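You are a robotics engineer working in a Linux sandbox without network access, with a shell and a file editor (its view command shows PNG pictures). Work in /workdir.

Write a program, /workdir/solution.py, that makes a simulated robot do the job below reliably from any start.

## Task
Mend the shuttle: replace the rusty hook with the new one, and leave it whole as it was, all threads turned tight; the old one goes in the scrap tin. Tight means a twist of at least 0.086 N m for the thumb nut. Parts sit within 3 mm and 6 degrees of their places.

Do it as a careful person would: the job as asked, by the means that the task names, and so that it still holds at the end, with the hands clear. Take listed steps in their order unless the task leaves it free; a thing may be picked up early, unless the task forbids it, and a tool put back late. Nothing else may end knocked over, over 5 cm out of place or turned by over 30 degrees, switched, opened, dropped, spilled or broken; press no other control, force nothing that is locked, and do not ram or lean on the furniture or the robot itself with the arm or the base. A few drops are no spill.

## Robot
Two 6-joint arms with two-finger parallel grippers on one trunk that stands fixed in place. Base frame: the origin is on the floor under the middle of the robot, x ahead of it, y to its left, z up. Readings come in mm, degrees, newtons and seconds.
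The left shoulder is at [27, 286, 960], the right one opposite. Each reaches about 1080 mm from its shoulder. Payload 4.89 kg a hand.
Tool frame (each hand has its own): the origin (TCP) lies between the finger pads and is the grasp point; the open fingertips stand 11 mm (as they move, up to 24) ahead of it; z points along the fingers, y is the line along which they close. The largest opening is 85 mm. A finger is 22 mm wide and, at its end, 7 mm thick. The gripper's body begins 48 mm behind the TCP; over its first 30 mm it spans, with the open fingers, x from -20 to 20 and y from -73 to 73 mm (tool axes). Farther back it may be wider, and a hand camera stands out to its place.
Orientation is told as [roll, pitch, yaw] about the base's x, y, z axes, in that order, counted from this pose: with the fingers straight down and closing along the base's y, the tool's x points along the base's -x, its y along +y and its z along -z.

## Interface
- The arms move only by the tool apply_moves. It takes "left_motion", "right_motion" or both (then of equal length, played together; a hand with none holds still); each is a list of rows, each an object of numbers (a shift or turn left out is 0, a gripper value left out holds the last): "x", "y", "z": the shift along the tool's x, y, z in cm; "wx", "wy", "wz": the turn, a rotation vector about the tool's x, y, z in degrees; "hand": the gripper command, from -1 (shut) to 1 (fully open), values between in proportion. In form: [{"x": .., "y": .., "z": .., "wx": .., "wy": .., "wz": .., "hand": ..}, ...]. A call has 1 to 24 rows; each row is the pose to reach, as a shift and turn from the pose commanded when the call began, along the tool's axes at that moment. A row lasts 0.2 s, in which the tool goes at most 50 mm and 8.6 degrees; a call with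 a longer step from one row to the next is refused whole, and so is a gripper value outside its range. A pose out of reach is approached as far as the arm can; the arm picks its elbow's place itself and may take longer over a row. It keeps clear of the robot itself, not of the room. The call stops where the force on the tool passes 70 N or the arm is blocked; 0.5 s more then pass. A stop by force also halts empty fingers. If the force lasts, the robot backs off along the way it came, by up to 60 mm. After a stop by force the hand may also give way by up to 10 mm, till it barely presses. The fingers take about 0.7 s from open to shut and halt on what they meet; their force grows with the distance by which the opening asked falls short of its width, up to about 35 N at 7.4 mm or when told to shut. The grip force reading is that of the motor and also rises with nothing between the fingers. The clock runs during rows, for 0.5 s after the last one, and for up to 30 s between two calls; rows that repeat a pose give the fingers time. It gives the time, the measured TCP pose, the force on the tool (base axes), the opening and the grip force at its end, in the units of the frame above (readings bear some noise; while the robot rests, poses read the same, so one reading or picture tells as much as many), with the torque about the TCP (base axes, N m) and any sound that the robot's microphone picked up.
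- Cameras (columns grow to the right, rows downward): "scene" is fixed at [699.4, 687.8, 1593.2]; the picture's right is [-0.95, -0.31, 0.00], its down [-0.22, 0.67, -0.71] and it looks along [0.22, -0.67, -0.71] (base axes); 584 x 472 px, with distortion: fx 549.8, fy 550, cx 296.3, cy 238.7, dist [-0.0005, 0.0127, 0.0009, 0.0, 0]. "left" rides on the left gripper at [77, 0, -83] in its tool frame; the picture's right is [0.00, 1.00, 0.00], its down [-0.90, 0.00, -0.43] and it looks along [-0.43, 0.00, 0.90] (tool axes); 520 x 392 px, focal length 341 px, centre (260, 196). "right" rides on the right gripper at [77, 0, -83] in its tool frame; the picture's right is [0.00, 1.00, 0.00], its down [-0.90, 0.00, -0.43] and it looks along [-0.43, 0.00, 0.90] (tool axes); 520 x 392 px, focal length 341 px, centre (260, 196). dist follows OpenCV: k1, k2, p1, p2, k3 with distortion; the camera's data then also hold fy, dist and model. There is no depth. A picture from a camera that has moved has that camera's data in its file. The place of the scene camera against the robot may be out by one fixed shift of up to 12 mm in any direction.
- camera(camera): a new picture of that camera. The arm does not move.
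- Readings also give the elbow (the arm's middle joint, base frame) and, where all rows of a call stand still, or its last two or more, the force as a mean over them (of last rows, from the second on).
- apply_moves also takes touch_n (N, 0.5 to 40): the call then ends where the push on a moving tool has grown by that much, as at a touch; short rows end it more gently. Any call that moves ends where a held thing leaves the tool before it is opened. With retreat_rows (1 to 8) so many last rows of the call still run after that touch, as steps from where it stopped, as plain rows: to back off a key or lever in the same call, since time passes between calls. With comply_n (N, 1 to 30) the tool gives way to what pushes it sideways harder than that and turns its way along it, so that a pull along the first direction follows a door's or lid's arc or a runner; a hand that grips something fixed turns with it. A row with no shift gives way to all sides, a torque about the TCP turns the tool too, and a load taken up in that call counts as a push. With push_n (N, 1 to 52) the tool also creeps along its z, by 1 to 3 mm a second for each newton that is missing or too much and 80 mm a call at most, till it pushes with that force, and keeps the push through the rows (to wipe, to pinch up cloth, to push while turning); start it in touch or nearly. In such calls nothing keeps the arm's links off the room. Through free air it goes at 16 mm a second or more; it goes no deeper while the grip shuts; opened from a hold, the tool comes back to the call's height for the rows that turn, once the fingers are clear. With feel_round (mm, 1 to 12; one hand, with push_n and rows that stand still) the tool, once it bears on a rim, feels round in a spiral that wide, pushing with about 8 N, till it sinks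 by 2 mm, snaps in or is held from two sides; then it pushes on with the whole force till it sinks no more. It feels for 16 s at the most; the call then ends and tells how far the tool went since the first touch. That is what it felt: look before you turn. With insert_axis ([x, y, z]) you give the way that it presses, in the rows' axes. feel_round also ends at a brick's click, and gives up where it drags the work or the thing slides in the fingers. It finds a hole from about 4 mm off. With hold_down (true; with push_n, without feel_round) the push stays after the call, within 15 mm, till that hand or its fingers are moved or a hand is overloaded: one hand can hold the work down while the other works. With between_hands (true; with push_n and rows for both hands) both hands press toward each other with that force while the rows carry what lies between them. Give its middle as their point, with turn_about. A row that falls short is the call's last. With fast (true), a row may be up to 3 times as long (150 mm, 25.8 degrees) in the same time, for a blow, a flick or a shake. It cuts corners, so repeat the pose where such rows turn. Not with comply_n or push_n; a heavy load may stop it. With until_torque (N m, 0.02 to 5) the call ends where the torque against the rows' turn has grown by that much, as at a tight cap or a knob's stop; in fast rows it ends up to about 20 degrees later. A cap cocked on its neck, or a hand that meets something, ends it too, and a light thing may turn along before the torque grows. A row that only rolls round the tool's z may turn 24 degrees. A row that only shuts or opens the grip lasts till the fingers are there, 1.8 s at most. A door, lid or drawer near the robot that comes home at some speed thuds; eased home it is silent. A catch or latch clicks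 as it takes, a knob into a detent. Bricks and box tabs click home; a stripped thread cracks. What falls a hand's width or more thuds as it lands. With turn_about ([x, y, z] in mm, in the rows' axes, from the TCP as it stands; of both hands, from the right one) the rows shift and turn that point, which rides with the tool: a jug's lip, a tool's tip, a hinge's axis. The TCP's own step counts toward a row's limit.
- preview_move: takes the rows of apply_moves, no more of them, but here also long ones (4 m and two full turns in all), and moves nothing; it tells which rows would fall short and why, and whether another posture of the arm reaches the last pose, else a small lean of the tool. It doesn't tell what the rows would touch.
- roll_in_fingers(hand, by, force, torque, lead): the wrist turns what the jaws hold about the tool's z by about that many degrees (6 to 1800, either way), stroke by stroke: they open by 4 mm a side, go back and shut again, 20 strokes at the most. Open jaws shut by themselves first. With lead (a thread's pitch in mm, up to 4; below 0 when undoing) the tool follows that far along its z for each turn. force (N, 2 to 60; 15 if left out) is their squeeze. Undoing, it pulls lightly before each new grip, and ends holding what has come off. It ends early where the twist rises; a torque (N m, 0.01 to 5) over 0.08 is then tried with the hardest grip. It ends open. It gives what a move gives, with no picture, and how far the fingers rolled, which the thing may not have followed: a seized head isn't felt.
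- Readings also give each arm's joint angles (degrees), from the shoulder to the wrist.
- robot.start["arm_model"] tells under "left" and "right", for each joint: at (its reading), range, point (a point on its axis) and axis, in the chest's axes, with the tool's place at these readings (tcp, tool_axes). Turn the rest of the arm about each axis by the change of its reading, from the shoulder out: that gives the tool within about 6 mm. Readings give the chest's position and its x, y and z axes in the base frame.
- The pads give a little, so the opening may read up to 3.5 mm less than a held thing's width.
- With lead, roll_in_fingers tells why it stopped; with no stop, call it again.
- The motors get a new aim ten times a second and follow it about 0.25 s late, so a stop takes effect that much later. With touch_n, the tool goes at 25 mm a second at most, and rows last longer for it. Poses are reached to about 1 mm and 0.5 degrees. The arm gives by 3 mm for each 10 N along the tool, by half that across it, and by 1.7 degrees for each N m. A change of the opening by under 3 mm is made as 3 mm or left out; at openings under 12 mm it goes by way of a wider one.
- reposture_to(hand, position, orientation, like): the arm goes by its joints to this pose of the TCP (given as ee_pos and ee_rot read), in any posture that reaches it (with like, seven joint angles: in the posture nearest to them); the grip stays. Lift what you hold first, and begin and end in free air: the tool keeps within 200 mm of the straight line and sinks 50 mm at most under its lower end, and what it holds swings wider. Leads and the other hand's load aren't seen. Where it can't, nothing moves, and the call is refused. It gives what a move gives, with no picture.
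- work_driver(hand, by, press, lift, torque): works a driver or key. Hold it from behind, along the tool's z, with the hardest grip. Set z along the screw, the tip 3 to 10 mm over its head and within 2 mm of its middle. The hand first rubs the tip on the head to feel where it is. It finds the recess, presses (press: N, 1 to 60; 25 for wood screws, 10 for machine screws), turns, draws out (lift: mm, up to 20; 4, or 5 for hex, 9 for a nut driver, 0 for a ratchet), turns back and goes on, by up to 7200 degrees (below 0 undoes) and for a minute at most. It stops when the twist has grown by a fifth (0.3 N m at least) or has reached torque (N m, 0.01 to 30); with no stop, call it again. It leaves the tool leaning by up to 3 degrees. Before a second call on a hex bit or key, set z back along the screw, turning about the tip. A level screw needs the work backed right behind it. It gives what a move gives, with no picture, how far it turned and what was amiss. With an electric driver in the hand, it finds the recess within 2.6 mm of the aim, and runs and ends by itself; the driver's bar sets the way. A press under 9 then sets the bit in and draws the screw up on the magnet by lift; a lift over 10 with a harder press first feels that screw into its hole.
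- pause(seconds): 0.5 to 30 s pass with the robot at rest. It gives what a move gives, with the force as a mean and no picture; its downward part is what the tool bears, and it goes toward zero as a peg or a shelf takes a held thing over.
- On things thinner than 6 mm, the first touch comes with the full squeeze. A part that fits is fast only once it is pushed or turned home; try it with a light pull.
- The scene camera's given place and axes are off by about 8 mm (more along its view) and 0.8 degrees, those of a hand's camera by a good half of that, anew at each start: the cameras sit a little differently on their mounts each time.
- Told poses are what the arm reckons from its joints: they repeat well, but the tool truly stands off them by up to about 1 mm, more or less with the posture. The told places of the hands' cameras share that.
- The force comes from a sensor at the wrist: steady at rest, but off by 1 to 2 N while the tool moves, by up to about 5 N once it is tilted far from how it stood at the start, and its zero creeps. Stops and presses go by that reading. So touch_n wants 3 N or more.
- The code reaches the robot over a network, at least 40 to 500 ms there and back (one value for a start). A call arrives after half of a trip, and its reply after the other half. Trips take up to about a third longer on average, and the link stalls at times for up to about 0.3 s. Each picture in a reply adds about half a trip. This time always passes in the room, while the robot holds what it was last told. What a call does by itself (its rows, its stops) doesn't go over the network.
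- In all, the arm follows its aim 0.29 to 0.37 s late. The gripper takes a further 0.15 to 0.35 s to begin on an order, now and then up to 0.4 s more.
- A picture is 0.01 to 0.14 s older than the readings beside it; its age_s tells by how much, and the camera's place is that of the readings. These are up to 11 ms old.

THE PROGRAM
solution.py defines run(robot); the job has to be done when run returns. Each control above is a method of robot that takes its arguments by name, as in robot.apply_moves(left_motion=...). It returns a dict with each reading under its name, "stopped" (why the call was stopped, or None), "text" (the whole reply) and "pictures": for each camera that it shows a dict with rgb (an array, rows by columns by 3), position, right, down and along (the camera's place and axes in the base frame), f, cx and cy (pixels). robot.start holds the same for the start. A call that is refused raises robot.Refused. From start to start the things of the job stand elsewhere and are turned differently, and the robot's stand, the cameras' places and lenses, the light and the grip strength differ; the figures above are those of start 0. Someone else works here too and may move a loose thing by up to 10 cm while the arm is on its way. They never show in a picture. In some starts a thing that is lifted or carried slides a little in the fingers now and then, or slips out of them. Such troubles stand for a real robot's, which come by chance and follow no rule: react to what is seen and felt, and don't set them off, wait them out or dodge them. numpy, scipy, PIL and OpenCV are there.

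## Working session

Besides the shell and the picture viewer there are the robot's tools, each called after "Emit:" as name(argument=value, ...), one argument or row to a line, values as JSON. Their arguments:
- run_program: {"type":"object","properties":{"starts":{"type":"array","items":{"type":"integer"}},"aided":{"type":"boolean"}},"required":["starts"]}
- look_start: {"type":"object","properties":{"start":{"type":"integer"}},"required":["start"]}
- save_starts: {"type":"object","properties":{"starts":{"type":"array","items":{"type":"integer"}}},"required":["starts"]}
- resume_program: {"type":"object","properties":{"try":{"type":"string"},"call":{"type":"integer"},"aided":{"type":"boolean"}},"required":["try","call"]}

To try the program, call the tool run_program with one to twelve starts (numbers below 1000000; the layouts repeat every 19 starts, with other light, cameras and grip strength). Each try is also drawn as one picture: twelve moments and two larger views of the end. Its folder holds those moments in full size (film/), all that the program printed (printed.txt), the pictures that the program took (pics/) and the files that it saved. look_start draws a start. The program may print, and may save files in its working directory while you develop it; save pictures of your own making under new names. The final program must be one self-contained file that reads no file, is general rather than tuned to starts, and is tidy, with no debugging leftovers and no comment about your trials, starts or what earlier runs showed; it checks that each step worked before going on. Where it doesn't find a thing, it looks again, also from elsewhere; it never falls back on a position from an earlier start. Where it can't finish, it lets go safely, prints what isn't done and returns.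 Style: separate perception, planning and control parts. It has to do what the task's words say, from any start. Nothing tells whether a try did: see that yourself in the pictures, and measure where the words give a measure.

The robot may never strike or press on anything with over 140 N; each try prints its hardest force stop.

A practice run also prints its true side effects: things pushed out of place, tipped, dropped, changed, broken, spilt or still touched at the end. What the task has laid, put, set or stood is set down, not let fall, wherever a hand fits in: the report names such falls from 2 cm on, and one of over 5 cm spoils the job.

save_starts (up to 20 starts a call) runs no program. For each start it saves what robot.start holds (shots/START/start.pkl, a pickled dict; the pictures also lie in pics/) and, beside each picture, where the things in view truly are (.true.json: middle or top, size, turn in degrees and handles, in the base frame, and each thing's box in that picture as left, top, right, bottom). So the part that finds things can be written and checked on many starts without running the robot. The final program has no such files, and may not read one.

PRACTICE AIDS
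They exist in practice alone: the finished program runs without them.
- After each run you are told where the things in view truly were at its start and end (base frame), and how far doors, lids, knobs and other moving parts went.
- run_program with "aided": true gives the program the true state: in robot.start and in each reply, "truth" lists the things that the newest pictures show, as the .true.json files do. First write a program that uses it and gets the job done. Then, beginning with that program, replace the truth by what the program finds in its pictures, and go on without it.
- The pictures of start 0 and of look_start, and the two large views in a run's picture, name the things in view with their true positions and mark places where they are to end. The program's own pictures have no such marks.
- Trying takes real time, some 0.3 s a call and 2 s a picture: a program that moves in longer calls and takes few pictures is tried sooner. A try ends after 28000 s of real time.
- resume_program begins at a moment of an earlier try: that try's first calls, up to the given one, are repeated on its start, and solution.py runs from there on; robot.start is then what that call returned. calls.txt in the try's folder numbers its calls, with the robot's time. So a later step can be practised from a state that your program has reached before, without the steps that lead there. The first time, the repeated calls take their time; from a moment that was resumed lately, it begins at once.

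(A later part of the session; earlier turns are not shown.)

```bash
cd /workdir; cat src/c_perception.py
```

```text
# =============================================================================
# Perception
# =============================================================================
# A colour is log(red/green), log(blue/green) and log(brightness), each less
# that of the table's wood.  A material is a range of each, with soft ends.
WOOD = np.array([0.24, -0.43, 4.85])
MATERIALS = {
    "wood": ((-0.06, 0.06), (-0.10, 0.12), (-0.70, 0.40)),
    "steel": ((-0.27, -0.06), (0.20, 0.47), (-0.70, 0.80)),
    "black": ((-0.32, -0.14), (0.32, 0.56), (-2.50, -0.55)),
    "brass": ((-0.10, 0.40), (-1.50, -0.28), (-1.20, 0.60)),
    "rust": ((0.15, 0.38), (0.00, 0.25), (-1.50, -0.30)),
    "red": ((0.48, 1.40), (0.15, 0.60), (-1.50, 0.10)),
    "blue": ((-0.55, -0.31), (0.44, 0.68), (-0.80, 0.60)),
    "paper": ((-0.27, -0.14), (0.26, 0.48), (0.00, 0.90)),
}
METALS = ("steel", "brass")     # these take the table's colour where they mirror it
SOFTNESS = np.array([0.04, 0.06, 0.2])


def sample(image, pixels):
    """The image at fractional pixels; 0 outside it."""
    flat = np.asarray(pixels, np.float32).reshape(-1, 2)
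    padded = np.zeros((len(flat) // 1024 + 1, 1024, 2), np.float32)
    padded.reshape(-1, 2)[:len(flat)] = flat
    values = cv2.remap(image, padded, None, cv2.INTER_LINEAR).reshape((-1,) + image.shape[2:])
    return values[:len(flat)].reshape(pixels.shape[:-1] + image.shape[2:])


class View:
    """One picture of a hand's camera, with the pose it was taken from."""

    def __init__(self, picture, tool, opening, mount):
        self.tool, self.camera, self.fingers = tool, tool * mount, finger_shape(opening)
        self.focal = picture["f"]
        self.centre = np.array([picture["cx"], picture["cy"]]) - 0.5
        smooth = cv2.GaussianBlur(np.asarray(picture["rgb"], np.float32), (0, 0), 0.7)
        self.size = np.array(smooth.shape[1::-1])
        self.dx, self.dy = cv2.Sobel(smooth, -1, 1, 0) / 8, cv2.Sobel(smooth, -1, 0, 1) / 8
        xx, yy, xy = (self.dx ** 2).sum(2), (self.dy ** 2).sum(2), (self.dx * self.dy).sum(2)
        self.grain = np.dstack([xx - yy, 2 * xy]) / (xx + yy + 20)[..., None]
        self.soft_grain = cv2.GaussianBlur(self.grain, (0, 0), 1.2)
        level = np.log(smooth + 6)
        colour = np.dstack([level[..., 0] - level[..., 1], level[..., 2] - level[..., 1], level.mean(2)])
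        woody = colour[(np.abs(colour - WOOD) < (0.1, 0.15, 0.5)).all(2)]
        self.colour = colour - (np.median(woody, 0) if len(woody) > 5000 else WOOD)
        self.likeness = {}

    def like(self, material):
        """How much each pixel looks like the material, from 0 to 1."""
        if material not in self.likeness:
            low, high = np.array(MATERIALS[material]).T
            beyond = (self.colour - np.clip(self.colour, low, high)) / SOFTNESS
            self.likeness[material] = np.exp(-0.5 * (beyond ** 2).sum(2)).astype(np.float32)
        return self.likeness[material]

    def project(self, points):
        seen = (points - self.camera.p) @ self.camera.R
        return self.centre + self.focal * seen[..., :2] / np.maximum(seen[..., 2:], 1.0)

    def on_level(self, pixels, z):
        """Where the rays through the pixels meet the height z."""
        rays = np.c_[(pixels - self.centre) / self.focal, np.ones(len(pixels))] @ self.camera.R.T
        return self.camera.p + rays * (z - self.camera.p[2]) / np.minimum(rays[:, 2:], -0.1)

    def mm_per_pixel(self, point):
        return max((point - self.camera.p) @ self.camera.R[:, 2], 50.0) / self.focal

    def shows(self, points, others):
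        """Which points lie in the picture, behind neither fingers nor other things."""
        pixels = self.project(points)
        shown = ((pixels > 2) & (pixels < self.size - 3)).all(1)
        shown[shown] = ~Group([(self.fingers, self.tool), *others]).hides(points[shown], self.camera.p)
        return shown

    def patches(self, materials, size, count=8):
        """The middle pixels of the most marked patches of these materials, size pixels wide."""
        like = np.maximum.reduce([self.like(material) for material in materials]).copy()
        for solid in self.fingers.solids:
            cv2.fillConvexPoly(like, cv2.convexHull(self.project(self.tool(solid.corners)).astype(np.int32)), 0)
        marked = cv2.GaussianBlur(like, (0, 0), 0.3 * size) - cv2.GaussianBlur(like, (0, 0), 0.9 * size)
        peaks = (marked >= cv2.dilate(marked, np.ones((int(size) + 1,) * 2))) & (marked > 0.04)
        return np.argwhere(peaks)[np.argsort(-marked[peaks])[:count], ::-1]

    def outline(self, shape, pose, others, spacing=4.0):
        """The shape's edge pieces that this picture should show, in the shape's frame,
        and the share of them that nothing else hides."""
        pieces = shape.edges(pose.inverse()(self.camera.p), spacing * self.mm_per_pixel(pose.p))
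        shown = self.shows(pose(pieces[:, 0]), others)
        return pieces[shown], shown.mean() if len(shown) else 0.0

    def spots(self, shape, pose, others):
        """The shape's coloured spots that this picture should show, by material."""
        eye, shown = pose.inverse()(self.camera.p), {}
        for material, spots in shape.spots.items():
            points, normals = spots[:, 0], spots[:, 1] - spots[:, 0]
            facing = (unit(eye - points) * normals).sum(1)
            mirrored = (2 * facing[:, None] * normals - unit(eye - points)) @ pose.R[2]
            plain = (facing > 0.3) & ((mirrored > 0.1) | (material not in METALS))
            shown[material] = points[plain & ~shape.hides(points, eye) & self.shows(pose(points), others)]
        return shown

    def trace(self, pieces):
        """The pixels of edge pieces and the directions across them."""
        ends = self.project(pieces)
        along = unit(ends[..., 1, :] - ends[..., 0, :])
        return ends[..., 0, :], np.stack([along[..., 1], -along[..., 0]], -1)

    def snap(self, pixels, across, reach):
        """The nearest true edges across the expected ones, and their strengths."""
        steps = span(reach, 0.25)
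        probes = pixels[:, None] + across[:, None] * steps[:, None]
        slope = np.linalg.norm(sample(self.dx, probes) * across[:, None, :1]
                               + sample(self.dy, probes) * across[:, None, 1:], axis=-1)
        peaks = np.zeros(slope.shape)
        peaks[:, 1:-1] = slope[:, 1:-1] * ((slope[:, 1:-1] >= slope[:, :-2]) & (slope[:, 1:-1] > slope[:, 2:]))
        best = np.argmax(np.sqrt(peaks) * np.exp(-(steps / reach) ** 2), 1)
        strength = peaks[np.arange(len(best)), best]
        weight = np.clip(slope - 0.6 * strength[:, None], 0, None) * (np.abs(steps - steps[best, None]) < 1.6)
        offset = (weight * steps).sum(1) / (weight.sum(1) + 1e-9)
        return pixels + across * offset[:, None], strength


@dataclass
class Sighting:
    """A pose and how well the pictures bear it out."""

    pose: Pose
    edges: float    # how well the expected edges show, from 0 to 1
    colour: float   # how well the colours fit, from 0 to 1
    shown: float    # the share of the edges that nothing hides
    length: int     # the number of edge pieces that were compared

    @property
    def score(self):
        return self.edges * (0.3 + 0.7 * self.colour) * min(1.0, self.shown / 0.5)

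    @property
    def evidence(self):
        """Like the score, but in favour of the pose that explains more edges."""
        return (self.score - 0.2) * np.sqrt(self.length)


def agreement(views, shape, pose, others, shifts, soft=False):
    """For the pose and each shift of it: how well edges and colours agree with
    the pictures.  Also how much of the shape they show: the share in the second
    best picture, if there are several, and the pieces in all."""
    edges, colours, shares = [], [np.zeros((len(shifts), 0))], []
    for view in views:
        pieces, share = view.outline(shape, pose, others, 4.0 if soft else 3.0)
        across = view.trace(pose(pieces))[1]
        doubled = np.c_[across[:, 0] ** 2 - across[:, 1] ** 2, 2 * across.prod(1)]
        grain = sample(view.soft_grain if soft else view.grain, view.project(pose(pieces[:, 0]) + shifts[:, None]))
        edges.append((grain * doubled).sum(2))
        shares.append(share)
        for material, points in view.spots(shape, pose, others).items():
            colours.append(sample(view.like(material), view.project(pose(points) + shifts[:, None])))
    edges, colours = np.hstack(edges), np.hstack(colours)
    colour = colours.mean(1) if colours.shape[1] else np.full(len(shifts), 0.7)
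    return np.clip(edges.sum(1) / max(edges.shape[1], 1), 0, 1), colour, sorted(shares)[-2:][0], edges.shape[1]


def rate(views, shape, pose, others, shifts=np.zeros((1, 3)), soft=False):
    """The best sighting among shifts of a pose."""
    edges, colour, shown, length = agreement(views, shape, pose, others, shifts, soft)
    best = np.argmax(edges * (0.3 + 0.7 * colour))
    return Sighting(pose.shifted(shifts[best]), edges[best], colour[best], shown, length)


def refine(sights, start, spread, axes=np.eye(3), reaches=(4.0, 2.5, 1.5, 1.5)):
    """Fit one pose to the edges in (view, shape, other things) sights.  The spread
    is how far it may stray from the start: three shifts and three turns along the axes."""
    def placed(change):
        return Pose(start.p + axes @ change[:3],
                    Rotation.from_rotvec(axes @ change[3:], degrees=True).as_matrix() @ start.R)

    change, firmness = np.zeros(6), 1 / np.array(spread, float) ** 2
    for reach in reaches:
        pose, matches = placed(change), []
        for view, shape, others in sights:
            pieces = view.outline(shape, pose, others, 3.0)[0]
            pixels, across = view.trace(pose(pieces))
            matches.append((view, pieces[:, 0], across, *view.snap(pixels, across, reach)))
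        trust = np.concatenate([np.clip(match[4] / 10, 0, 1) for match in matches])

        def misses(change):
            pose = placed(change)
            return np.concatenate([((view.project(pose(points)) - found) * across).sum(1)
                                   for view, points, across, found, _ in matches])

        for _ in range(3):
            miss = misses(change)
            slope = np.stack([(misses(change + step) - miss) * 1e3 for step in np.eye(6) * 1e-3], 1)
            weight = trust / (1 + (miss / (0.3 * reach)) ** 2)
            change -= np.linalg.solve(slope.T @ (slope * weight[:, None]) + np.diag(firmness),
                                      slope.T @ (weight * miss) + firmness * change)
    return placed(change)


def calibrate_mount(pictures):
    """Where a camera truly sits on its hand, from (picture, opening) pairs of its own fingers."""
    sights = []
    for picture, opening in pictures:
        view = View(picture, Pose(), opening, CAMERA_MOUNT)
        view.fingers = Shape()
        sights.append((view, pad_shape(opening), []))
    shifts = grid(span(12, 1), span(12, 0.5), span(12, 1.5))
    fit = sum(agreement([view], shape, Pose(), [], shifts, soft=True)[0] for view, shape, _ in sights)
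    pads = refine(sights, Pose(shifts[np.argmax(fit)]), (4, 4, 4, 0.5, 0.5, 0.5), reaches=(4, 3, 2, 1.5, 1.5))
    return pads.inverse() * CAMERA_MOUNT


def best_fit(view, shape, guesses, others, reach, spread):
    """Slide each guessed pose level within reach, and fit the best to the edges."""
    step = max(1.5 * view.mm_per_pixel(guesses[0].p), reach / 25)
    shifts = grid(span(reach, step), span(reach, step), (0,))
    rough = max((rate([view], shape, guess, others, shifts, soft=True) for guess in guesses), key=lambda s: s.score)
    if rough.score < 0.05:
        return rough
    return rate([view], shape, refine([(view, shape, others)], rough.pose, spread), others)
```

```bash
cd /workdir; cat src/d_bench.py
```

```text
FAINT = 0.36            # the score from which a sighting is taken for want of a better one,
SEEN = 0.42             # from which a thing counts as seen where it is expected,
CLEAR = 0.52            # from which it is looked for nowhere else,
SURE = 0.62             # and from which no better fit is sought
TABLE_GUESS = 740.0     # a bench's usual height, where the search for the true one begins
FIXED = 0.01            # the spread of what a fit may not change


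@dataclass(eq=False)
class Part:
    """A loose thing and what is known of it."""

    name: str
    kind: Kind
    seat: Pose = None       # its place in the machine's frame
    proud: float = 0.0      # how far over its seat it rests till it is fastened
    fastening: str = None   # "thread" or "snap"
    berth: float = 0.0      # its place along the row in which the parts are laid out
    pose: Pose = None       # in the base frame; None while it is held or lost
    last: Pose = None       # where it was last known to be
    seated: bool = False
    tries: list = field(default_factory=list)   # tool poses from which it was tried to move it


class Bench:
    """What the pictures have shown of the table and the things on it."""

    def __init__(self):
        self.machine = Pose()
        self.worker = None      # the arm that works on the shuttle
        self.tall = []          # prisms round tall things
        self.unfit = []         # places where a part couldn't be set down
        self.cover = Part("cover", cover_kind(), Pose((0, 0, 110)), 1, "snap", -210)
        self.case = Part("bobbin case", case_kind(), Pose((0, 0, 116.5)), 2, "snap", 170)
        self.bobbin = Part("bobbin", bobbin_kind(), Pose((0, 0, 115)), berth=125)
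        self.nuts = [Part(f"{name} thumb nut", nut_kind(), Pose((0, y, 113)), 5, "thread", berth)
                     for name, y, berth in (("inner", -38, 85), ("outer", 38, 45))]
        self.ring = Part("race ring", ring_kind(), Pose((0, 0, 103)), berth=-90)
        self.old_hook = Part("rusty hook", hook_kind("rust"), Pose((0, 0, 101.5)), berth=-5)
        self.new_hook = Part("new hook", hook_kind("steel"), Pose((0, 0, 101.5)), berth=-5)
        self.tin = Part("scrap tin", tin_kind())
        self.keepers = [self.cover, self.case, self.bobbin, *self.nuts, self.ring]
        self.parts = [*self.keepers, self.old_hook, self.new_hook, self.tin]

    @property
    def level(self):
        return self.machine.p[2]

    def things(self, without=None):
        """(shape, pose) of everything whose place is known."""
        loose = [(part.kind.shape, part.pose) for part in self.parts if part.pose and part is not without]
        return [(MACHINE, self.machine), (RACE, self.machine), *loose]

    def terrain(self, without=None):
        solids = [envelope(pose(solid.corners)) for shape, pose in self.things(without) for solid in shape.solids]
        return Terrain(self.level, solids + self.tall)

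    def shuttle(self):
        """The race with the parts that sit in it, in the machine's frame."""
        back = self.machine.inverse()
        return Group([(RACE, Pose())] + [(part.kind.shape, back * part.pose) for part in self.parts if part.seated])

    def move_machine(self, pose):
        for part in self.parts:
            if part.seated:
                part.pose = part.last = pose * self.machine.inverse() * part.pose
        self.machine = pose

    def place(self, part, pose):
        """Note where a part is.  A drum on its side is taken to have its y axis up."""
        if pose and part.kind.drum and 45 < pose.tilt < 135:
            pose = pose * Pose(R=turn(z=np.degrees(np.arctan2(-pose.R[2, 0], pose.R[2, 1]))))
        part.pose, part.last, part.seated = pose, pose or part.last, False
        if pose and part.seat:
            off = (self.machine * part.seat).inverse() * pose
            part.seated = bool(np.hypot(*off.p[:2]) < 3 and -2 < off.p[2] < part.proud + 2.5 and off.tilt < 6)


def find_machine(view):
    """The machine's rough pose from a picture taken high over the table, or None."""
    middle, spread = view.on_level(view.centre[None], TABLE_GUESS)[0], (10, 10, 5, FIXED, FIXED, 3)
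    shifts, by_colour, sightings = grid(span(400, 8), span(450, 8), (0,)), [], []
    for yaw in np.arange(-88, 272, 8):
        pose = Pose(middle, turn(z=yaw))
        fit = sample(view.like("blue"), view.project(pose(MACHINE.spots["blue"][:, 0]) + shifts[:, None])).sum(1)
        by_colour.append((fit.max(), pose.shifted(shifts[np.argmax(fit)])))
    for half in (by_colour[:23], by_colour[23:]):       # its blue plate looks the same either way round
        best = [pose for _, pose in sorted(half, key=lambda entry: -entry[0])[:3]]
        pose = best_fit(view, MACHINE, [pose.turned(yaw) for pose in best for yaw in span(4, 1)], [], 40, spread).pose
        sight = pose((0, -100, 110)) - view.camera.p
        heights = [pose.shifted(sight * z / sight[2]) for z in span(40, 8)]
        sightings.append(best_fit(view, MACHINE, heights, [], 12, spread))
    sighting = max(sightings, key=lambda s: s.evidence)
    return sighting.pose if sighting.score > 0.3 else None


def track_machine(views, bench, height_spread=FIXED):
    """The machine's pose from close pictures of the shuttle, or None."""
    shuttle, spread = bench.shuttle(), (4, 4, height_spread, FIXED, FIXED, 2)
    loose = [(part.kind.shape, part.pose) for part in bench.parts if part.pose and not part.seated]
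    for reach, twist in ((9, 2), (30, 8)):
        guesses = [bench.machine.turned(yaw) for yaw in span(twist, 1)]
        pose = best_fit(views[0], shuttle, guesses, [(MACHINE, bench.machine), *loose], reach, spread).pose
        others = [(MACHINE, pose), *loose]
        pose = refine([(view, shuttle, others) for view in views], pose, spread)
        if rate(views, shuttle, pose, others).edges > 0.35:
            return pose
    return None


def find_tall_things(views, bench):
    """Prisms round the placards, which hide the table's wood from every side."""
    xs, ys = np.arange(300, 1400, 4), np.arange(-700, 800, 4)
    cells = grid(xs, ys, (bench.level,))
    wood, paper = np.zeros((2, len(cells)))
    for view in views:
        shown = view.shows(cells, [(MACHINE, bench.machine)])
        for seen, material in ((wood, "wood"), (paper, "paper")):
            seen[shown] = np.maximum(seen[shown], sample(view.like(material), view.project(cells[shown])))
    mask = ((paper > 0.5) & (wood < 0.5)).reshape(len(xs), len(ys)).astype(np.uint8)
    mask = cv2.morphologyEx(mask, cv2.MORPH_CLOSE, np.ones((3, 3)))
    mask = cv2.morphologyEx(mask, cv2.MORPH_OPEN, np.ones((5, 5)))
    count, labels = cv2.connectedComponents(mask)
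    blobs = [cells[labels.ravel() == label] for label in range(1, count)]
    return [envelope(blob + 270 * UP) for blob in blobs if len(blob) > 250]


def shows_yaw(kind, pose):
    return bool(kind.symmetry) or 10 < pose.tilt < 170


def level_spread(kind, pose):
    return 4, 4, FIXED, FIXED, FIXED, 6 if shows_yaw(kind, pose) else FIXED


def sight_in_seat(views, bench, part):
    """How well the pictures show the part in its seat, fastened or not."""
    shape, others, turning = part.kind.shape, bench.things(part), part.kind.symmetry
    seat = Pose(bench.machine(part.seat.p), turn(z=part.last.yaw))
    shifts = grid(span(0.6, 0.3), span(0.6, 0.3), np.arange(0, part.proud + 0.1, 0.5))
    guesses = [seat.turned(yaw) for yaw in span(turning / 2, 3)]
    rough = max((rate(views, shape, pose, others, shifts, soft=True) for pose in guesses), key=lambda s: s.score)
    spread = (0.1, 0.1, 0.1, FIXED, FIXED, 3 if turning else FIXED)
    sighting = rate(views, shape, refine([(view, shape, others) for view in views], rough.pose, spread), others)
    return replace(sighting, shown=2 * sighting.shown)      # a seat hides much of what sits in it


def confirm(view, bench, part, reach=8.0):
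    """The part's exact pose if it is about where it was thought to be, else None."""
    if part.seated:
        sighting = sight_in_seat([view], bench, part)
    else:
        kind, pose = part.kind, part.pose
        guesses = [pose.turned(yaw) for yaw in sorted(span(12 * shows_yaw(kind, pose), 3), key=abs)]
        sighting = best_fit(view, kind.shape, guesses, bench.things(part), reach, level_spread(kind, pose))
    return sighting.pose if sighting.score > SEEN else None


def resting_poses(kind, place, yaw):
    """For each face on which a part can lie at that place, its poses at all yaws round that one."""
    for R in {face.R.tobytes(): face.R for face in kind.faces}.values():
        pose = Pose(place + UP * kind.under(R), R)
        turns = span(kind.symmetry / 2, 6) if abs(R[2, 2]) > 0.5 else span(90 if kind.reversible else 180, 10)
        yield [pose.turned(yaw + more) for more in sorted(turns, key=abs)]


def support_under(view, pixel, kind, terrain):
    """The place on which a part stands if its middle shows at that pixel."""
    heights = np.arange(terrain.level + 135, terrain.level - 1, -1.0)
    middles = np.vstack([view.on_level(pixel[None], z + kind.height / 2) for z in heights])
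    ground = terrain.height(middles)
    first = np.argmax(ground >= heights - 1)
    return np.r_[middles[first, :2], ground[first]]


def can_rest(terrain, kind, pose):
    """Whether a part could lie like that: neither sunk into something nor afloat."""
    body = np.vstack([kind.shape.corners, 0.5 * kind.shape.corners])
    return terrain.overlap(pose(body), -3.0) < 5.5 and terrain.overlap(pose(kind.points), 3.0) > -4


def leads(view, bench, part):
    """Where one picture may show a part: its best level fits to the patches of its colour, best first."""
    kind, terrain, others = part.kind, bench.terrain(part), bench.things(part)
    size = kind.width / view.mm_per_pixel(view.on_level(view.centre[None], bench.level)[0])
    sightings = []
    for pixel in view.patches(kind.shape.spots, size, 6):
        for guesses in resting_poses(kind, support_under(view, pixel, kind, terrain), part.last.yaw):
            spread = level_spread(kind, guesses[0])
            sightings.append(best_fit(view, kind.shape, guesses, others, 0.3 * kind.width + 6, spread))
    taken = [other.pose.p for other in bench.parts if other.pose and other not in (part, bench.tin)]
    sightings = [s for s in sightings if s.score > 0.1 and all(np.linalg.norm(s.pose.p - p) > 7 for p in taken)]
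    return sorted(sightings, key=lambda s: -s.score)


def tilted_fits(views, shape, pose, others, reach):
    """The best rough sightings among all tilts of a pose and shifts within reach."""
    tilts = grid(span(60, 15), span(60, 15), (0,))
    turns = Rotation.from_rotvec(tilts[np.linalg.norm(tilts, axis=1) < 62], degrees=True).as_matrix()
    shifts = grid(*[span(reach, reach / 5)] * 3)
    sightings = [rate(views, shape, Pose(pose.p, R @ pose.R), others, shifts, soft=True) for R in turns]
    return sorted(sightings, key=lambda s: -s.score)[:3]


def locate(views, found, bench, part):
    """The best sighting of a part, however it lies, in close pictures from different sides.
    Found holds each picture's leads: they give a line of sight, and the others the distance."""
    kind, shape, others, terrain = part.kind, part.kind.shape, bench.things(part), bench.terrain(part)
    sights = [(view, shape, others) for view in views]

    def polished(sightings, free):
        for rough in sightings:
            spread = (3, 3, 3, 8, 8, 8 if kind.symmetry else FIXED) if free else level_spread(kind, rough.pose)
            pose = refine(sights, rough.pose, spread, rough.pose.R if free else np.eye(3), (6, 4, 2.5, 1.5, 1.5))
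            if can_rest(terrain, kind, pose):
                yield rate(views, shape, pose, others)

    starts = [rate(views, shape, lead.pose, others, span(40, 0.7)[:, None] * unit(lead.pose.p - view.camera.p), True)
              for view, sightings in zip(views, found) for lead in sightings[:5]]
    starts = distinct(sorted(starts, key=lambda s: -s.score))
    askew = list(polished(starts[:6], True))
    level = list(polished([lead for sightings in found for lead in sightings[:4]], False))
    seated = [sight_in_seat(views, bench, part)] if part.seat else []
    if max((s.score for s in askew + level + seated), default=0) < SURE:
        for start in starts[:4]:
            askew += polished(tilted_fits(views, shape, start.pose, others, 0.2 * kind.width + 3), True)
    favoured = [(odds * s.score, s) for odds, some in ((1.2, seated), (1.1, level), (1.0, askew)) for s in some]
    return max(favoured, key=lambda entry: entry[0], default=(0, None))[1]


def distinct(sightings):
    """The sightings without those that repeat an earlier one."""
    kept = []
    for sighting in sightings:
        if all(sighting.pose.gap(s.pose)[0] > 6 or sighting.pose.R[:, 2] @ s.pose.R[:, 2] < 0.9 for s in kept):
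            kept.append(sighting)
    return kept


def measure_hold(view, bench, part, hold):
    """Where a part sits between the fingers, in the tool frame; None if it isn't seen.

    One picture can't tell how far along its line of sight a small part is, so a
    small offset is taken to lie across that line and a large one to be a slide down."""
    shape, others, tool = part.kind.shape, bench.things(part), view.tool
    across = unit(np.cross(hold.p - CAMERA_MOUNT.p, (0, -1, 0)))
    slides = np.arange(2, part.kind.faces[0].depth, 0.5)
    shifts = np.vstack([np.arange(-2.4, 1.3, 0.3)[:, None] * across @ tool.R.T, -slides[:, None] * UP])
    guesses = [tool * hold * Pose(R=turn(z=yaw)) for yaw in (span(24, 2) if part.kind.symmetry else (0,))]
    rough = max((rate([view], shape, guess, others, shifts, soft=True) for guess in guesses), key=lambda s: s.score)
    spread = (0.15, 0.5, 0.15, FIXED, FIXED, 4 if part.kind.symmetry else FIXED)
    pose = refine([(view, shape, others)], rough.pose, spread, tool.R)
    return tool.inverse() * pose if rate([view], shape, pose, others).score > SEEN else None


def beak_yaw(views, bench, hook):
    """How far a seated hook is turned against the machine, by the ribs and the blunt end of its beak."""
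    frame, radii = bench.machine * hook.seat, np.arange(12.5, 20.1, 0.25)
    points = np.stack([around(radius, 360, -3.0) for radius in radii])
    band, hub = (radii >= 14.5) & (radii <= 18), Shape(skin=-0.7).cylinder(12.0, (-3.5, 7.5))
    sums = np.zeros((3, 360))
    for view in views:
        shade = sample(view.colour[..., 2], view.project(frame(points)))
        fine, wide = (gaussian_filter1d(shade, sigma, order=1, mode="wrap") for sigma in (1, 5))
        ribs = gaussian_filter1d(shade, 1.5, axis=0, order=2)
        shown = view.shows(frame(points[band].reshape(-1, 3)), [(hub, frame)]).reshape(-1, 360)
        sums += (np.sqrt(np.abs([fine - wide, ribs, np.ones(shade.shape)]))[:, band] * shown).sum(1)
    steps, ribs = (sums[:2] / sums[:2].sum(1, keepdims=True) * sums[2].sum() + 3) / (sums[2] + 3)
    behind = np.roll(uniform_filter1d(ribs, BEAK_LENGTH, mode="wrap"), BEAK_LENGTH // 2 + 5)
    return wrap(np.argmax(steps / np.median(steps) + 4 * behind) + 1 - BEAK_END)
```

```bash
cd /workdir; cat src/e_planning.py
```

```text
# =============================================================================
# Planning
# =============================================================================
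DOWN = np.diag([-1.0, 1.0, -1.0])   # the tool's axes with the fingers straight down
SIDES = {"right": -1, "left": 1}
FULL_STRETCH = 808.0                # from an arm's second joint to its wrist
WORK_YAW = 90.0                     # against the machine: a finger on either side of its free arm
ROW = -153.0                        # the parts are laid out along this x of the machine's frame
OVERHEAD = 175.0                    # the tool's height over the table at which it clears the machine
HOVER = 35.0                        # how far over a grasp the hand stops to look
LEANS = (0, -8, 8, -15, 15, -22, 22, -30, 30, -38, 38, -46, 46, -54, 54)
GRIP_STYLES = [(lean, 0) for lean in LEANS] + list(itertools.product((0, -15, 15), (-6, 6)))  # with an offset
STEEPEST = 58.0                     # the fingers' greatest slant


# ---- the arms ---------------------------------------------------------------
def stance(p, yaw, lean=0.0):
    """A tool pose; a lean below 0 points the fingers away from the hand's camera."""
    return Pose(p, turn(y=lean, z=yaw) @ DOWN)


REST = {side: stance((500, 380 * sign, 1090), 0) for side, sign in SIDES.items()}


@dataclass
class Posture:
    stretch: float          # from the arm's second joint to its wrist
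    heading: float          # the way the arm points
    angles: np.ndarray      # the tool's roll, pitch and yaw, with the yaw taken as the wrist gets there
    joints: np.ndarray      # where the three joints of the wrist are

    @property
    def feasible(self):
        return self.stretch < FULL_STRETCH and abs(self.angles[2] - self.heading) < 155


def posture(side, tool):
    """How an arm stands for a tool pose."""
    sign, fingers = SIDES[side], tool.R[:, 2]
    shoulder, wrist = np.array([60, 420 * sign, 960]), tool.p - 242 * fingers
    x, y, _ = wrist - shoulder
    heading = np.arctan2(y, x) + sign * np.arcsin(min(134 / np.hypot(x, y), 1))
    ahead = np.array([np.cos(heading), np.sin(heading), 0])
    inward = sign * np.array([ahead[1], -ahead[0], 0])
    link = unit((fingers @ ahead) * UP - fingers[2] * ahead)
    joints = wrist - np.cumsum([0 * link, 100 * link, 134 * inward], 0)
    R = tool.R @ DOWN
    roll, pitch, yaw, heading = np.degrees([np.arctan2(R[2, 1], R[2, 2]), -np.arcsin(R[2, 0]),
                                            np.arctan2(R[1, 0], R[0, 0]), heading])
    return Posture(np.linalg.norm(joints[2] - shoulder), heading,
                   np.array([roll, pitch, heading + wrap(yaw - heading)]), joints)


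def wrist_overlap(terrain, postures):
    """How far the wrist has to rise for its housings to be over everything."""
    return terrain.overlap(np.vstack([posture.joints for posture in postures]), 55.0) + 65


def accessible(terrain, side, tool):
    """Whether the arm can come down to the pose from over the machine."""
    high, low = tool.shifted(UP * max(terrain.level + OVERHEAD - tool.p[2], 0)), posture(side, tool)
    return (low.feasible and posture(side, high).feasible and wrist_overlap(terrain, [low]) < 0
            and terrain.overlap(high(hand_points(85)), 11.0) < 20)


def within_reach(side, tool):
    """The pose, with the fingers pointed outward as far as it takes to reach high over it."""
    outward = turn(z=posture(side, tool).heading)
    leaned = (Pose(tool.p, outward @ turn(y=-lean) @ outward.T @ tool.R) for lean in range(0, 21, 4))
    return next((pose for pose in leaned if posture(side, pose.shifted(UP * OVERHEAD)).feasible), tool)


def between(side, start, goal, mm, degrees):
    """Poses on the straight way to the goal, in steps of at most that size."""
    first, last = posture(side, start).angles, posture(side, goal).angles
    count = int(np.ceil(max(np.linalg.norm(goal.p - start.p) / mm, np.abs(last - first).sum() / degrees, 1)))
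    return [Pose(start.p + share * (goal.p - start.p), turn(*first + share * (last - first)) @ DOWN)
            for share in np.arange(1, count + 1) / count]


@functools.lru_cache
def hand_points(opening):
    """Points on the hand, in the tool frame."""
    fingers = [solid.surface(step) for solid, step in zip(finger_shape(opening).solids, (5, 8, 12) * 2)]
    return np.vstack(fingers + [solid.surface(16) for solid in HAND_BODY])


def blocked_by(terrain, tool, width, opening, margin):
    """How far the hand has to rise to open and shut on a part without meeting anything."""
    return max(terrain.overlap(tool(hand_points(opening)), margin),
               terrain.overlap(tool(hand_points(width)), 1.0)) + 0.7


# ---- grasps -----------------------------------------------------------------
@dataclass
class Grasp:
    part: Part
    side: str
    tool: Pose      # where the part is taken
    hold: Pose      # the part in the tool frame
    width: float
    opening: float
    target: object = None   # where it can be brought from there: in_row, in_tin or in_seat

    @property
    def points(self):
        """Points on the hand and its load, in the tool frame."""
        return np.vstack([hand_points(self.width), self.hold(self.part.kind.points)])


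def edge_down(point, lean, width):
    """The pose of a leaning tool whose fingertips' lowest edge lies at the point."""
    slope = np.radians(lean)
    tip = stance(point + 11 * np.array([-np.sign(lean) * np.cos(slope), 0, abs(np.sin(slope))]), 0, lean)
    return tip * Pose((0, 0, -fingertip(width)))


def tool_on(kind, face, yaw, lean, offset):
    """The tool's pose in a part's frame that sets the pads' lower ends round its side."""
    slope, half = np.radians(abs(lean)) + 1e-6, face.depth / 2
    behind = (min(half / np.tan(slope), 22 / np.cos(slope) - half * np.tan(slope)) - half * np.tan(slope)) / 2
    lowest = np.array([offset + behind * np.sign(lean), 0, kind.under(face.R) - face.depth])
    return Pose(R=face.R.T @ turn(z=yaw)) * edge_down(lowest, lean, face.width)


def grasp_options(bench, part, side_now):
    """(cost, grasp) for all ways to set the fingers round a part, whatever stands beside it."""
    kind = part.kind
    sides, styles = ([bench.worker], [(0, 0)]) if part.seated else (SIDES, GRIP_STYLES)
    for pose, face in itertools.product(kind.alike(part.pose), kind.faces):
        if Pose(R=pose.R @ face.R.T).tilt > 50:
            continue
        for yaw, (lean, offset) in itertools.product(face.flats, styles):
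            tool = pose * tool_on(kind, face, yaw, lean, offset)
            hold, slant = tool.inverse() * pose, 180 - tool.tilt
            attitude = slant < STEEPEST and next(attitudes(kind, hold, face.width), None)
            if not attitude:
                continue
            astray = abs(wrap(tool.yaw - bench.machine.yaw - WORK_YAW + 5))
            cost = max(slant, abs(lean)) / 3 + abs(offset) + astray / 20 + attitude.cost
            cost += 12 * sum(np.less(tool.gap(other), (8, 12)).all() for other in part.tries)
            for side, gap in itertools.product(sides, (13, 7)):
                yield (cost + 3 * (side != bench.worker) + 2 * (side != side_now) + 6 * (gap < 10),
                       Grasp(part, side, tool, hold, face.width, face.width + gap))


def plan_grasp(bench, part, target, side_now):
    """The best way to take a part so that it can be brought to the target or,
    failing that, into the row; None if there is none."""
    terrain, best, least = bench.terrain(part), None, np.inf
    for cost, grasp in sorted(grasp_options(bench, part, side_now), key=lambda option: option[0]):
        if cost >= least:
            break
        if not accessible(terrain, grasp.side, grasp.tool):
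            continue
        rise = max(blocked_by(terrain, grasp.tool, grasp.width, grasp.opening, 2.5), 0)
        if rise > 0.55 * part.kind.faces[0].depth:
            continue
        tool = grasp.tool.shifted(UP * rise)
        grasp = replace(grasp, tool=tool, hold=tool.inverse() * grasp.tool * grasp.hold)
        cost += 3 * rise + 8 * (blocked_by(terrain, tool, grasp.width, grasp.opening, 8.0) > 0.5)
        for detour, goal in ((0, target), (30, in_row)):
            landing = cost + detour < least and goal(bench, grasp)
            if (landing and cost + detour + landing.cost < least and plan_carry(bench, grasp, tool, landing.tool)
                    and plan_travel(bench, grasp.side, REST[grasp.side], tool)):
                best, least = replace(grasp, target=goal), cost + detour + landing.cost
    return best


def plan_twist(bench, part, yaw):
    """The tool's poses before and after it turns a seated part back by the yaw that it has against the machine."""
    face, seat = part.kind.faces[0], bench.machine * part.seat
    straight = posture(bench.worker, stance(seat.p, 0)).heading - bench.machine.yaw
    flat = min(face.flats, key=lambda flat: abs(wrap(flat + yaw / 2 - straight)))
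    return [seat * tool_on(part.kind, face, flat + more, 0, 0) for more in (yaw, 0)]


def plan_drag(bench, part):
    """(side, start, end) for shut fingers that drag a part by its top into the open, or None."""
    terrain, points = bench.terrain(part), part.pose(part.kind.points)
    top, points = np.r_[part.pose.p[:2], points[:, 2].max()], points + UP

    def worth(shift):
        room = max((room for room in range(0, 70, 10) if terrain.overlap(points + shift, room) < 2), default=0)
        return room - 0.2 * np.linalg.norm(shift)

    shifts = [shift for length in (20, 40, 70, 100) for shift in around(length, 16)
              if bench.machine.inverse()(top + shift)[0] > ROW - 30 and worth(shift) > worth(0 * shift)
              and all(terrain.overlap(points + share * shift, -2.0) < 6 for share in np.linspace(0.1, 1, 10))]
    if points[:, 2].min() > bench.level + 10:
        return None
    for shift, lean, yaw, side in itertools.product(sorted(shifts, key=worth, reverse=True)[:8], LEANS[:11],
                                                    (90, 0, -90, 180, 45, 135, -45, -135), SIDES):
        start = Pose(top, turn(z=bench.machine.yaw + yaw)) * edge_down(np.zeros(3), lean, 0)
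        path = [start.shifted(share * shift) for share in np.linspace(0, 1, 5)]
        if (all(accessible(terrain, side, tool) for tool in (start, path[-1]))
                and all(terrain.overlap(tool(hand_points(0)), 3.0) < -2 for tool in path)):
            return side, start, path[-1]
    return None


# ---- landings ---------------------------------------------------------------
@dataclass
class Landing:
    tool: Pose      # where the part is let go
    pose: Pose      # how it lies then
    cost: float = 0.0

    def moved(self, pose):
        return Landing(pose * self.tool, pose * self.pose, self.cost)


def attitudes(kind, hold, width):
    """The ways to leave a held part on a level place at the origin, best first.  It may be let go
    a little tipped, to settle by itself.  One that can't be stood upright is laid on its side."""
    hand = hand_points(width)
    for rank, face in enumerate(kind.faces):
        for tip in sorted(span(face.basin, 10), key=abs):
            for held in kind.alike(hold):
                R = face.R @ held.R.T @ turn(y=tip)
                if R[2, 2] > -np.cos(np.radians(STEEPEST)):
                    continue
                under = kind.under(R @ held.R)
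                drop = max(0.5 - under - ((hand - held.p) @ R[2]).min(), 0)
                if drop < 5:
                    tool = Pose(UP * (under + drop) - R @ held.p, R)
                    yield Landing(tool, Pose(UP * kind.under(face.R), face.R), 100 * rank + abs(tip) / 2 + 3 * drop)


def first_landing(bench, grasp, places, room):
    """The landing at the first of the places that will do, or None."""
    kind, terrain, machine = grasp.part.kind, bench.terrain(grasp.part), bench.machine
    for attitude in attitudes(kind, grasp.hold, grasp.width):
        squared = kind.symmetry or attitude.pose.tilt > 1
        start = machine.yaw if squared else machine.yaw - attitude.tool.yaw
        turned = [attitude.moved(Pose(R=turn(z=start + yaw))) for yaw in span(180, 15)[1:]]
        turned.sort(key=lambda landing: abs(wrap(landing.tool.yaw - machine.yaw - WORK_YAW)))
        square = [landing for landing in turned if abs(wrap(landing.pose.yaw - machine.yaw, 180)) < 1]
        for landings in (square, turned) if squared else (turned,):
            for place, landing in itertools.product(places, landings):
                landing = landing.moved(Pose(place))
                if (accessible(terrain, grasp.side, landing.tool)
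                        and terrain.overlap(landing.pose(kind.points), room) < 0.5
                        and blocked_by(terrain, landing.tool, grasp.width, grasp.width + 13, 6.0) < 3):
                    return landing
    return None


def in_row(bench, grasp):
    """The landing at a free place beside the machine, near the part's own berth."""
    places = grid((ROW, ROW - 35), np.arange(-340, 200, 10), (0,))
    places = places[np.argsort(np.abs(places - (ROW, grasp.part.berth, 0)) @ (6, 1, 0))]
    places = [place for place in bench.machine(places) if all(np.linalg.norm(place - p) > 45 for p in bench.unfit)]
    return first_landing(bench, grasp, places, 14.0)


def in_tin(bench, grasp):
    places = grid(span(10, 10), span(20, 10), (TIN_FLOOR - bench.tin.kind.height / 2,))
    places = places[np.argsort(np.hypot(places[:, 0], places[:, 1]))]
    return first_landing(bench, grasp, bench.tin.pose(places), 5.0)


def in_seat(bench, grasp):
    """The landing that rests a held part on its seat, if the hold allows it."""
    part = grasp.part
    pose = (bench.machine * part.seat).shifted(UP * part.proud)
    astray = wrap((pose * grasp.hold.inverse()).yaw - bench.machine.yaw - WORK_YAW)
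    least = wrap(astray + 5, part.kind.symmetry or 45) - 5
    pose = pose.turned(least - astray)
    tool = pose * grasp.hold.inverse()
    square = tool.tilt > 176 and abs(least) < 40 and abs(grasp.hold.p[0]) < 3
    reached = grasp.side == bench.worker and posture(grasp.side, tool).feasible
    return Landing(tool, pose) if square and reached else None


# ---- routes -----------------------------------------------------------------
def ways(bench, side, start, goal):
    """Ways from start to goal, as tool poses at the table's height: the straight one, and those
    by way of the row or the free arm's end.  These do their turning away from both ends."""
    back = bench.machine.inverse()
    gates = [(ROW, np.clip(back(pose.p)[1], -330, 115), 0) for pose in (start, goal)] + [(ROW, 115, 0), (0, 115, 0)]
    start, goal = (pose.shifted(UP * (bench.level - pose.p[2])) for pose in (start, goal))
    firsts, seconds = ([within_reach(side, Pose(gate, end.R)) for gate in bench.machine(gates)] for end in (start, goal))
    yield [start, goal]
    for first, second in itertools.product(firsts, seconds):
        yield [start] + [b for a, b in ((start, first), (first, second)) if np.greater(a.gap(b), (15, 25)).any()
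                         and np.greater(b.gap(goal), (15, 25)).any()] + [goal]


def route_along(terrain, side, way, points, clearance, floor):
    """Tool poses along a way that carry the points over everything, and no
    lower over the table than the floor; None if the arm can't reach them."""
    route = []
    for a, b in zip(way, way[1:]):
        poses = [a, *between(side, a, b, 14, 8)]
        swept = np.vstack([pose(points) for pose in poses])
        height = max(terrain.overlap(swept, 9.0) + clearance, terrain.level + floor - swept[:, 2].min(),
                     wrist_overlap(terrain, [posture(side, pose) for pose in poses]))
        if height > OVERHEAD + 60 or not all(posture(side, pose.shifted(UP * height)).feasible for pose in poses[1:]):
            return None
        route += [a.shifted(UP * height), b.shifted(UP * height)]
    return route


def plan_travel(bench, side, start, goal):
    """The route of an empty hand, open or shut, which keeps high over the table, or None."""
    terrain, points = bench.terrain(), np.vstack([hand_points(0), hand_points(85)])
    by_length = sorted(ways(bench, side, start, goal), key=len)
    return next(filter(None, (route_along(terrain, side, way, points, 20, 145) for way in by_length)), None)


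def plan_carry(bench, grasp, start, goal):
    """The route of a loaded hand, or None.  It keeps low, and away from
    the machine's gaps, out of which nothing can be picked."""
    terrain, back = bench.terrain(grasp.part), bench.machine.inverse()
    clearance = max(10, 0.8 * grasp.part.kind.faces[0].depth)

    def cost(poses):
        path = np.vstack([np.linspace(a.p, b.p, 1 + int(np.hypot(*(a.p - b.p)[:2]) / 3))
                          for a, b in zip(poses, poses[1:])])
        ground = terrain.height(path)
        over = ((back(path)[:, :2] > (-75, -325)) & (back(path)[:, :2] < (215, 62))).all(1)
        fall = np.clip(path[:, 2] - ground - 70, 0, None)
        return 6 * len(poses) + (1 + 3 * over + 20 * (over & (ground < bench.level + 50)) + fall / 15).sum()

    best, least = None, np.inf
    for way in sorted(ways(bench, grasp.side, start, goal), key=cost):
        route = cost(way) < 0.9 * least and route_along(terrain, grasp.side, way, grasp.points, clearance, 28)
        if route and cost(route) < least:
            best, least = route, cost(route)
    return best


def viewpoints(bench, side_now, point, distance):
    """(side, tool pose) from which a hand's camera sees a point from several sides."""
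    terrain, things = bench.terrain(), Group(bench.things())
    for yaw in (90, 0, -90, 45, 135, -45):
        for side, lean in itertools.product(sorted(SIDES, key=lambda s: s != side_now), (0, -15, -30, -45)):
            tool = stance(point, bench.machine.yaw + yaw, lean) * Pose((0, 0, -distance))
            tool = tool.shifted(UP * max(terrain.overlap(tool(hand_points(85)), 12.0) + 15, 0))
            if (tool.p[2] < point[2] + distance + 110 and accessible(terrain, side, tool)
                    and not things.hides(point + around(5, 4, 3), tool(CAMERA_MOUNT.p)).all()
                    and plan_travel(bench, side, REST[side], tool)):
                yield side, tool
                break
```

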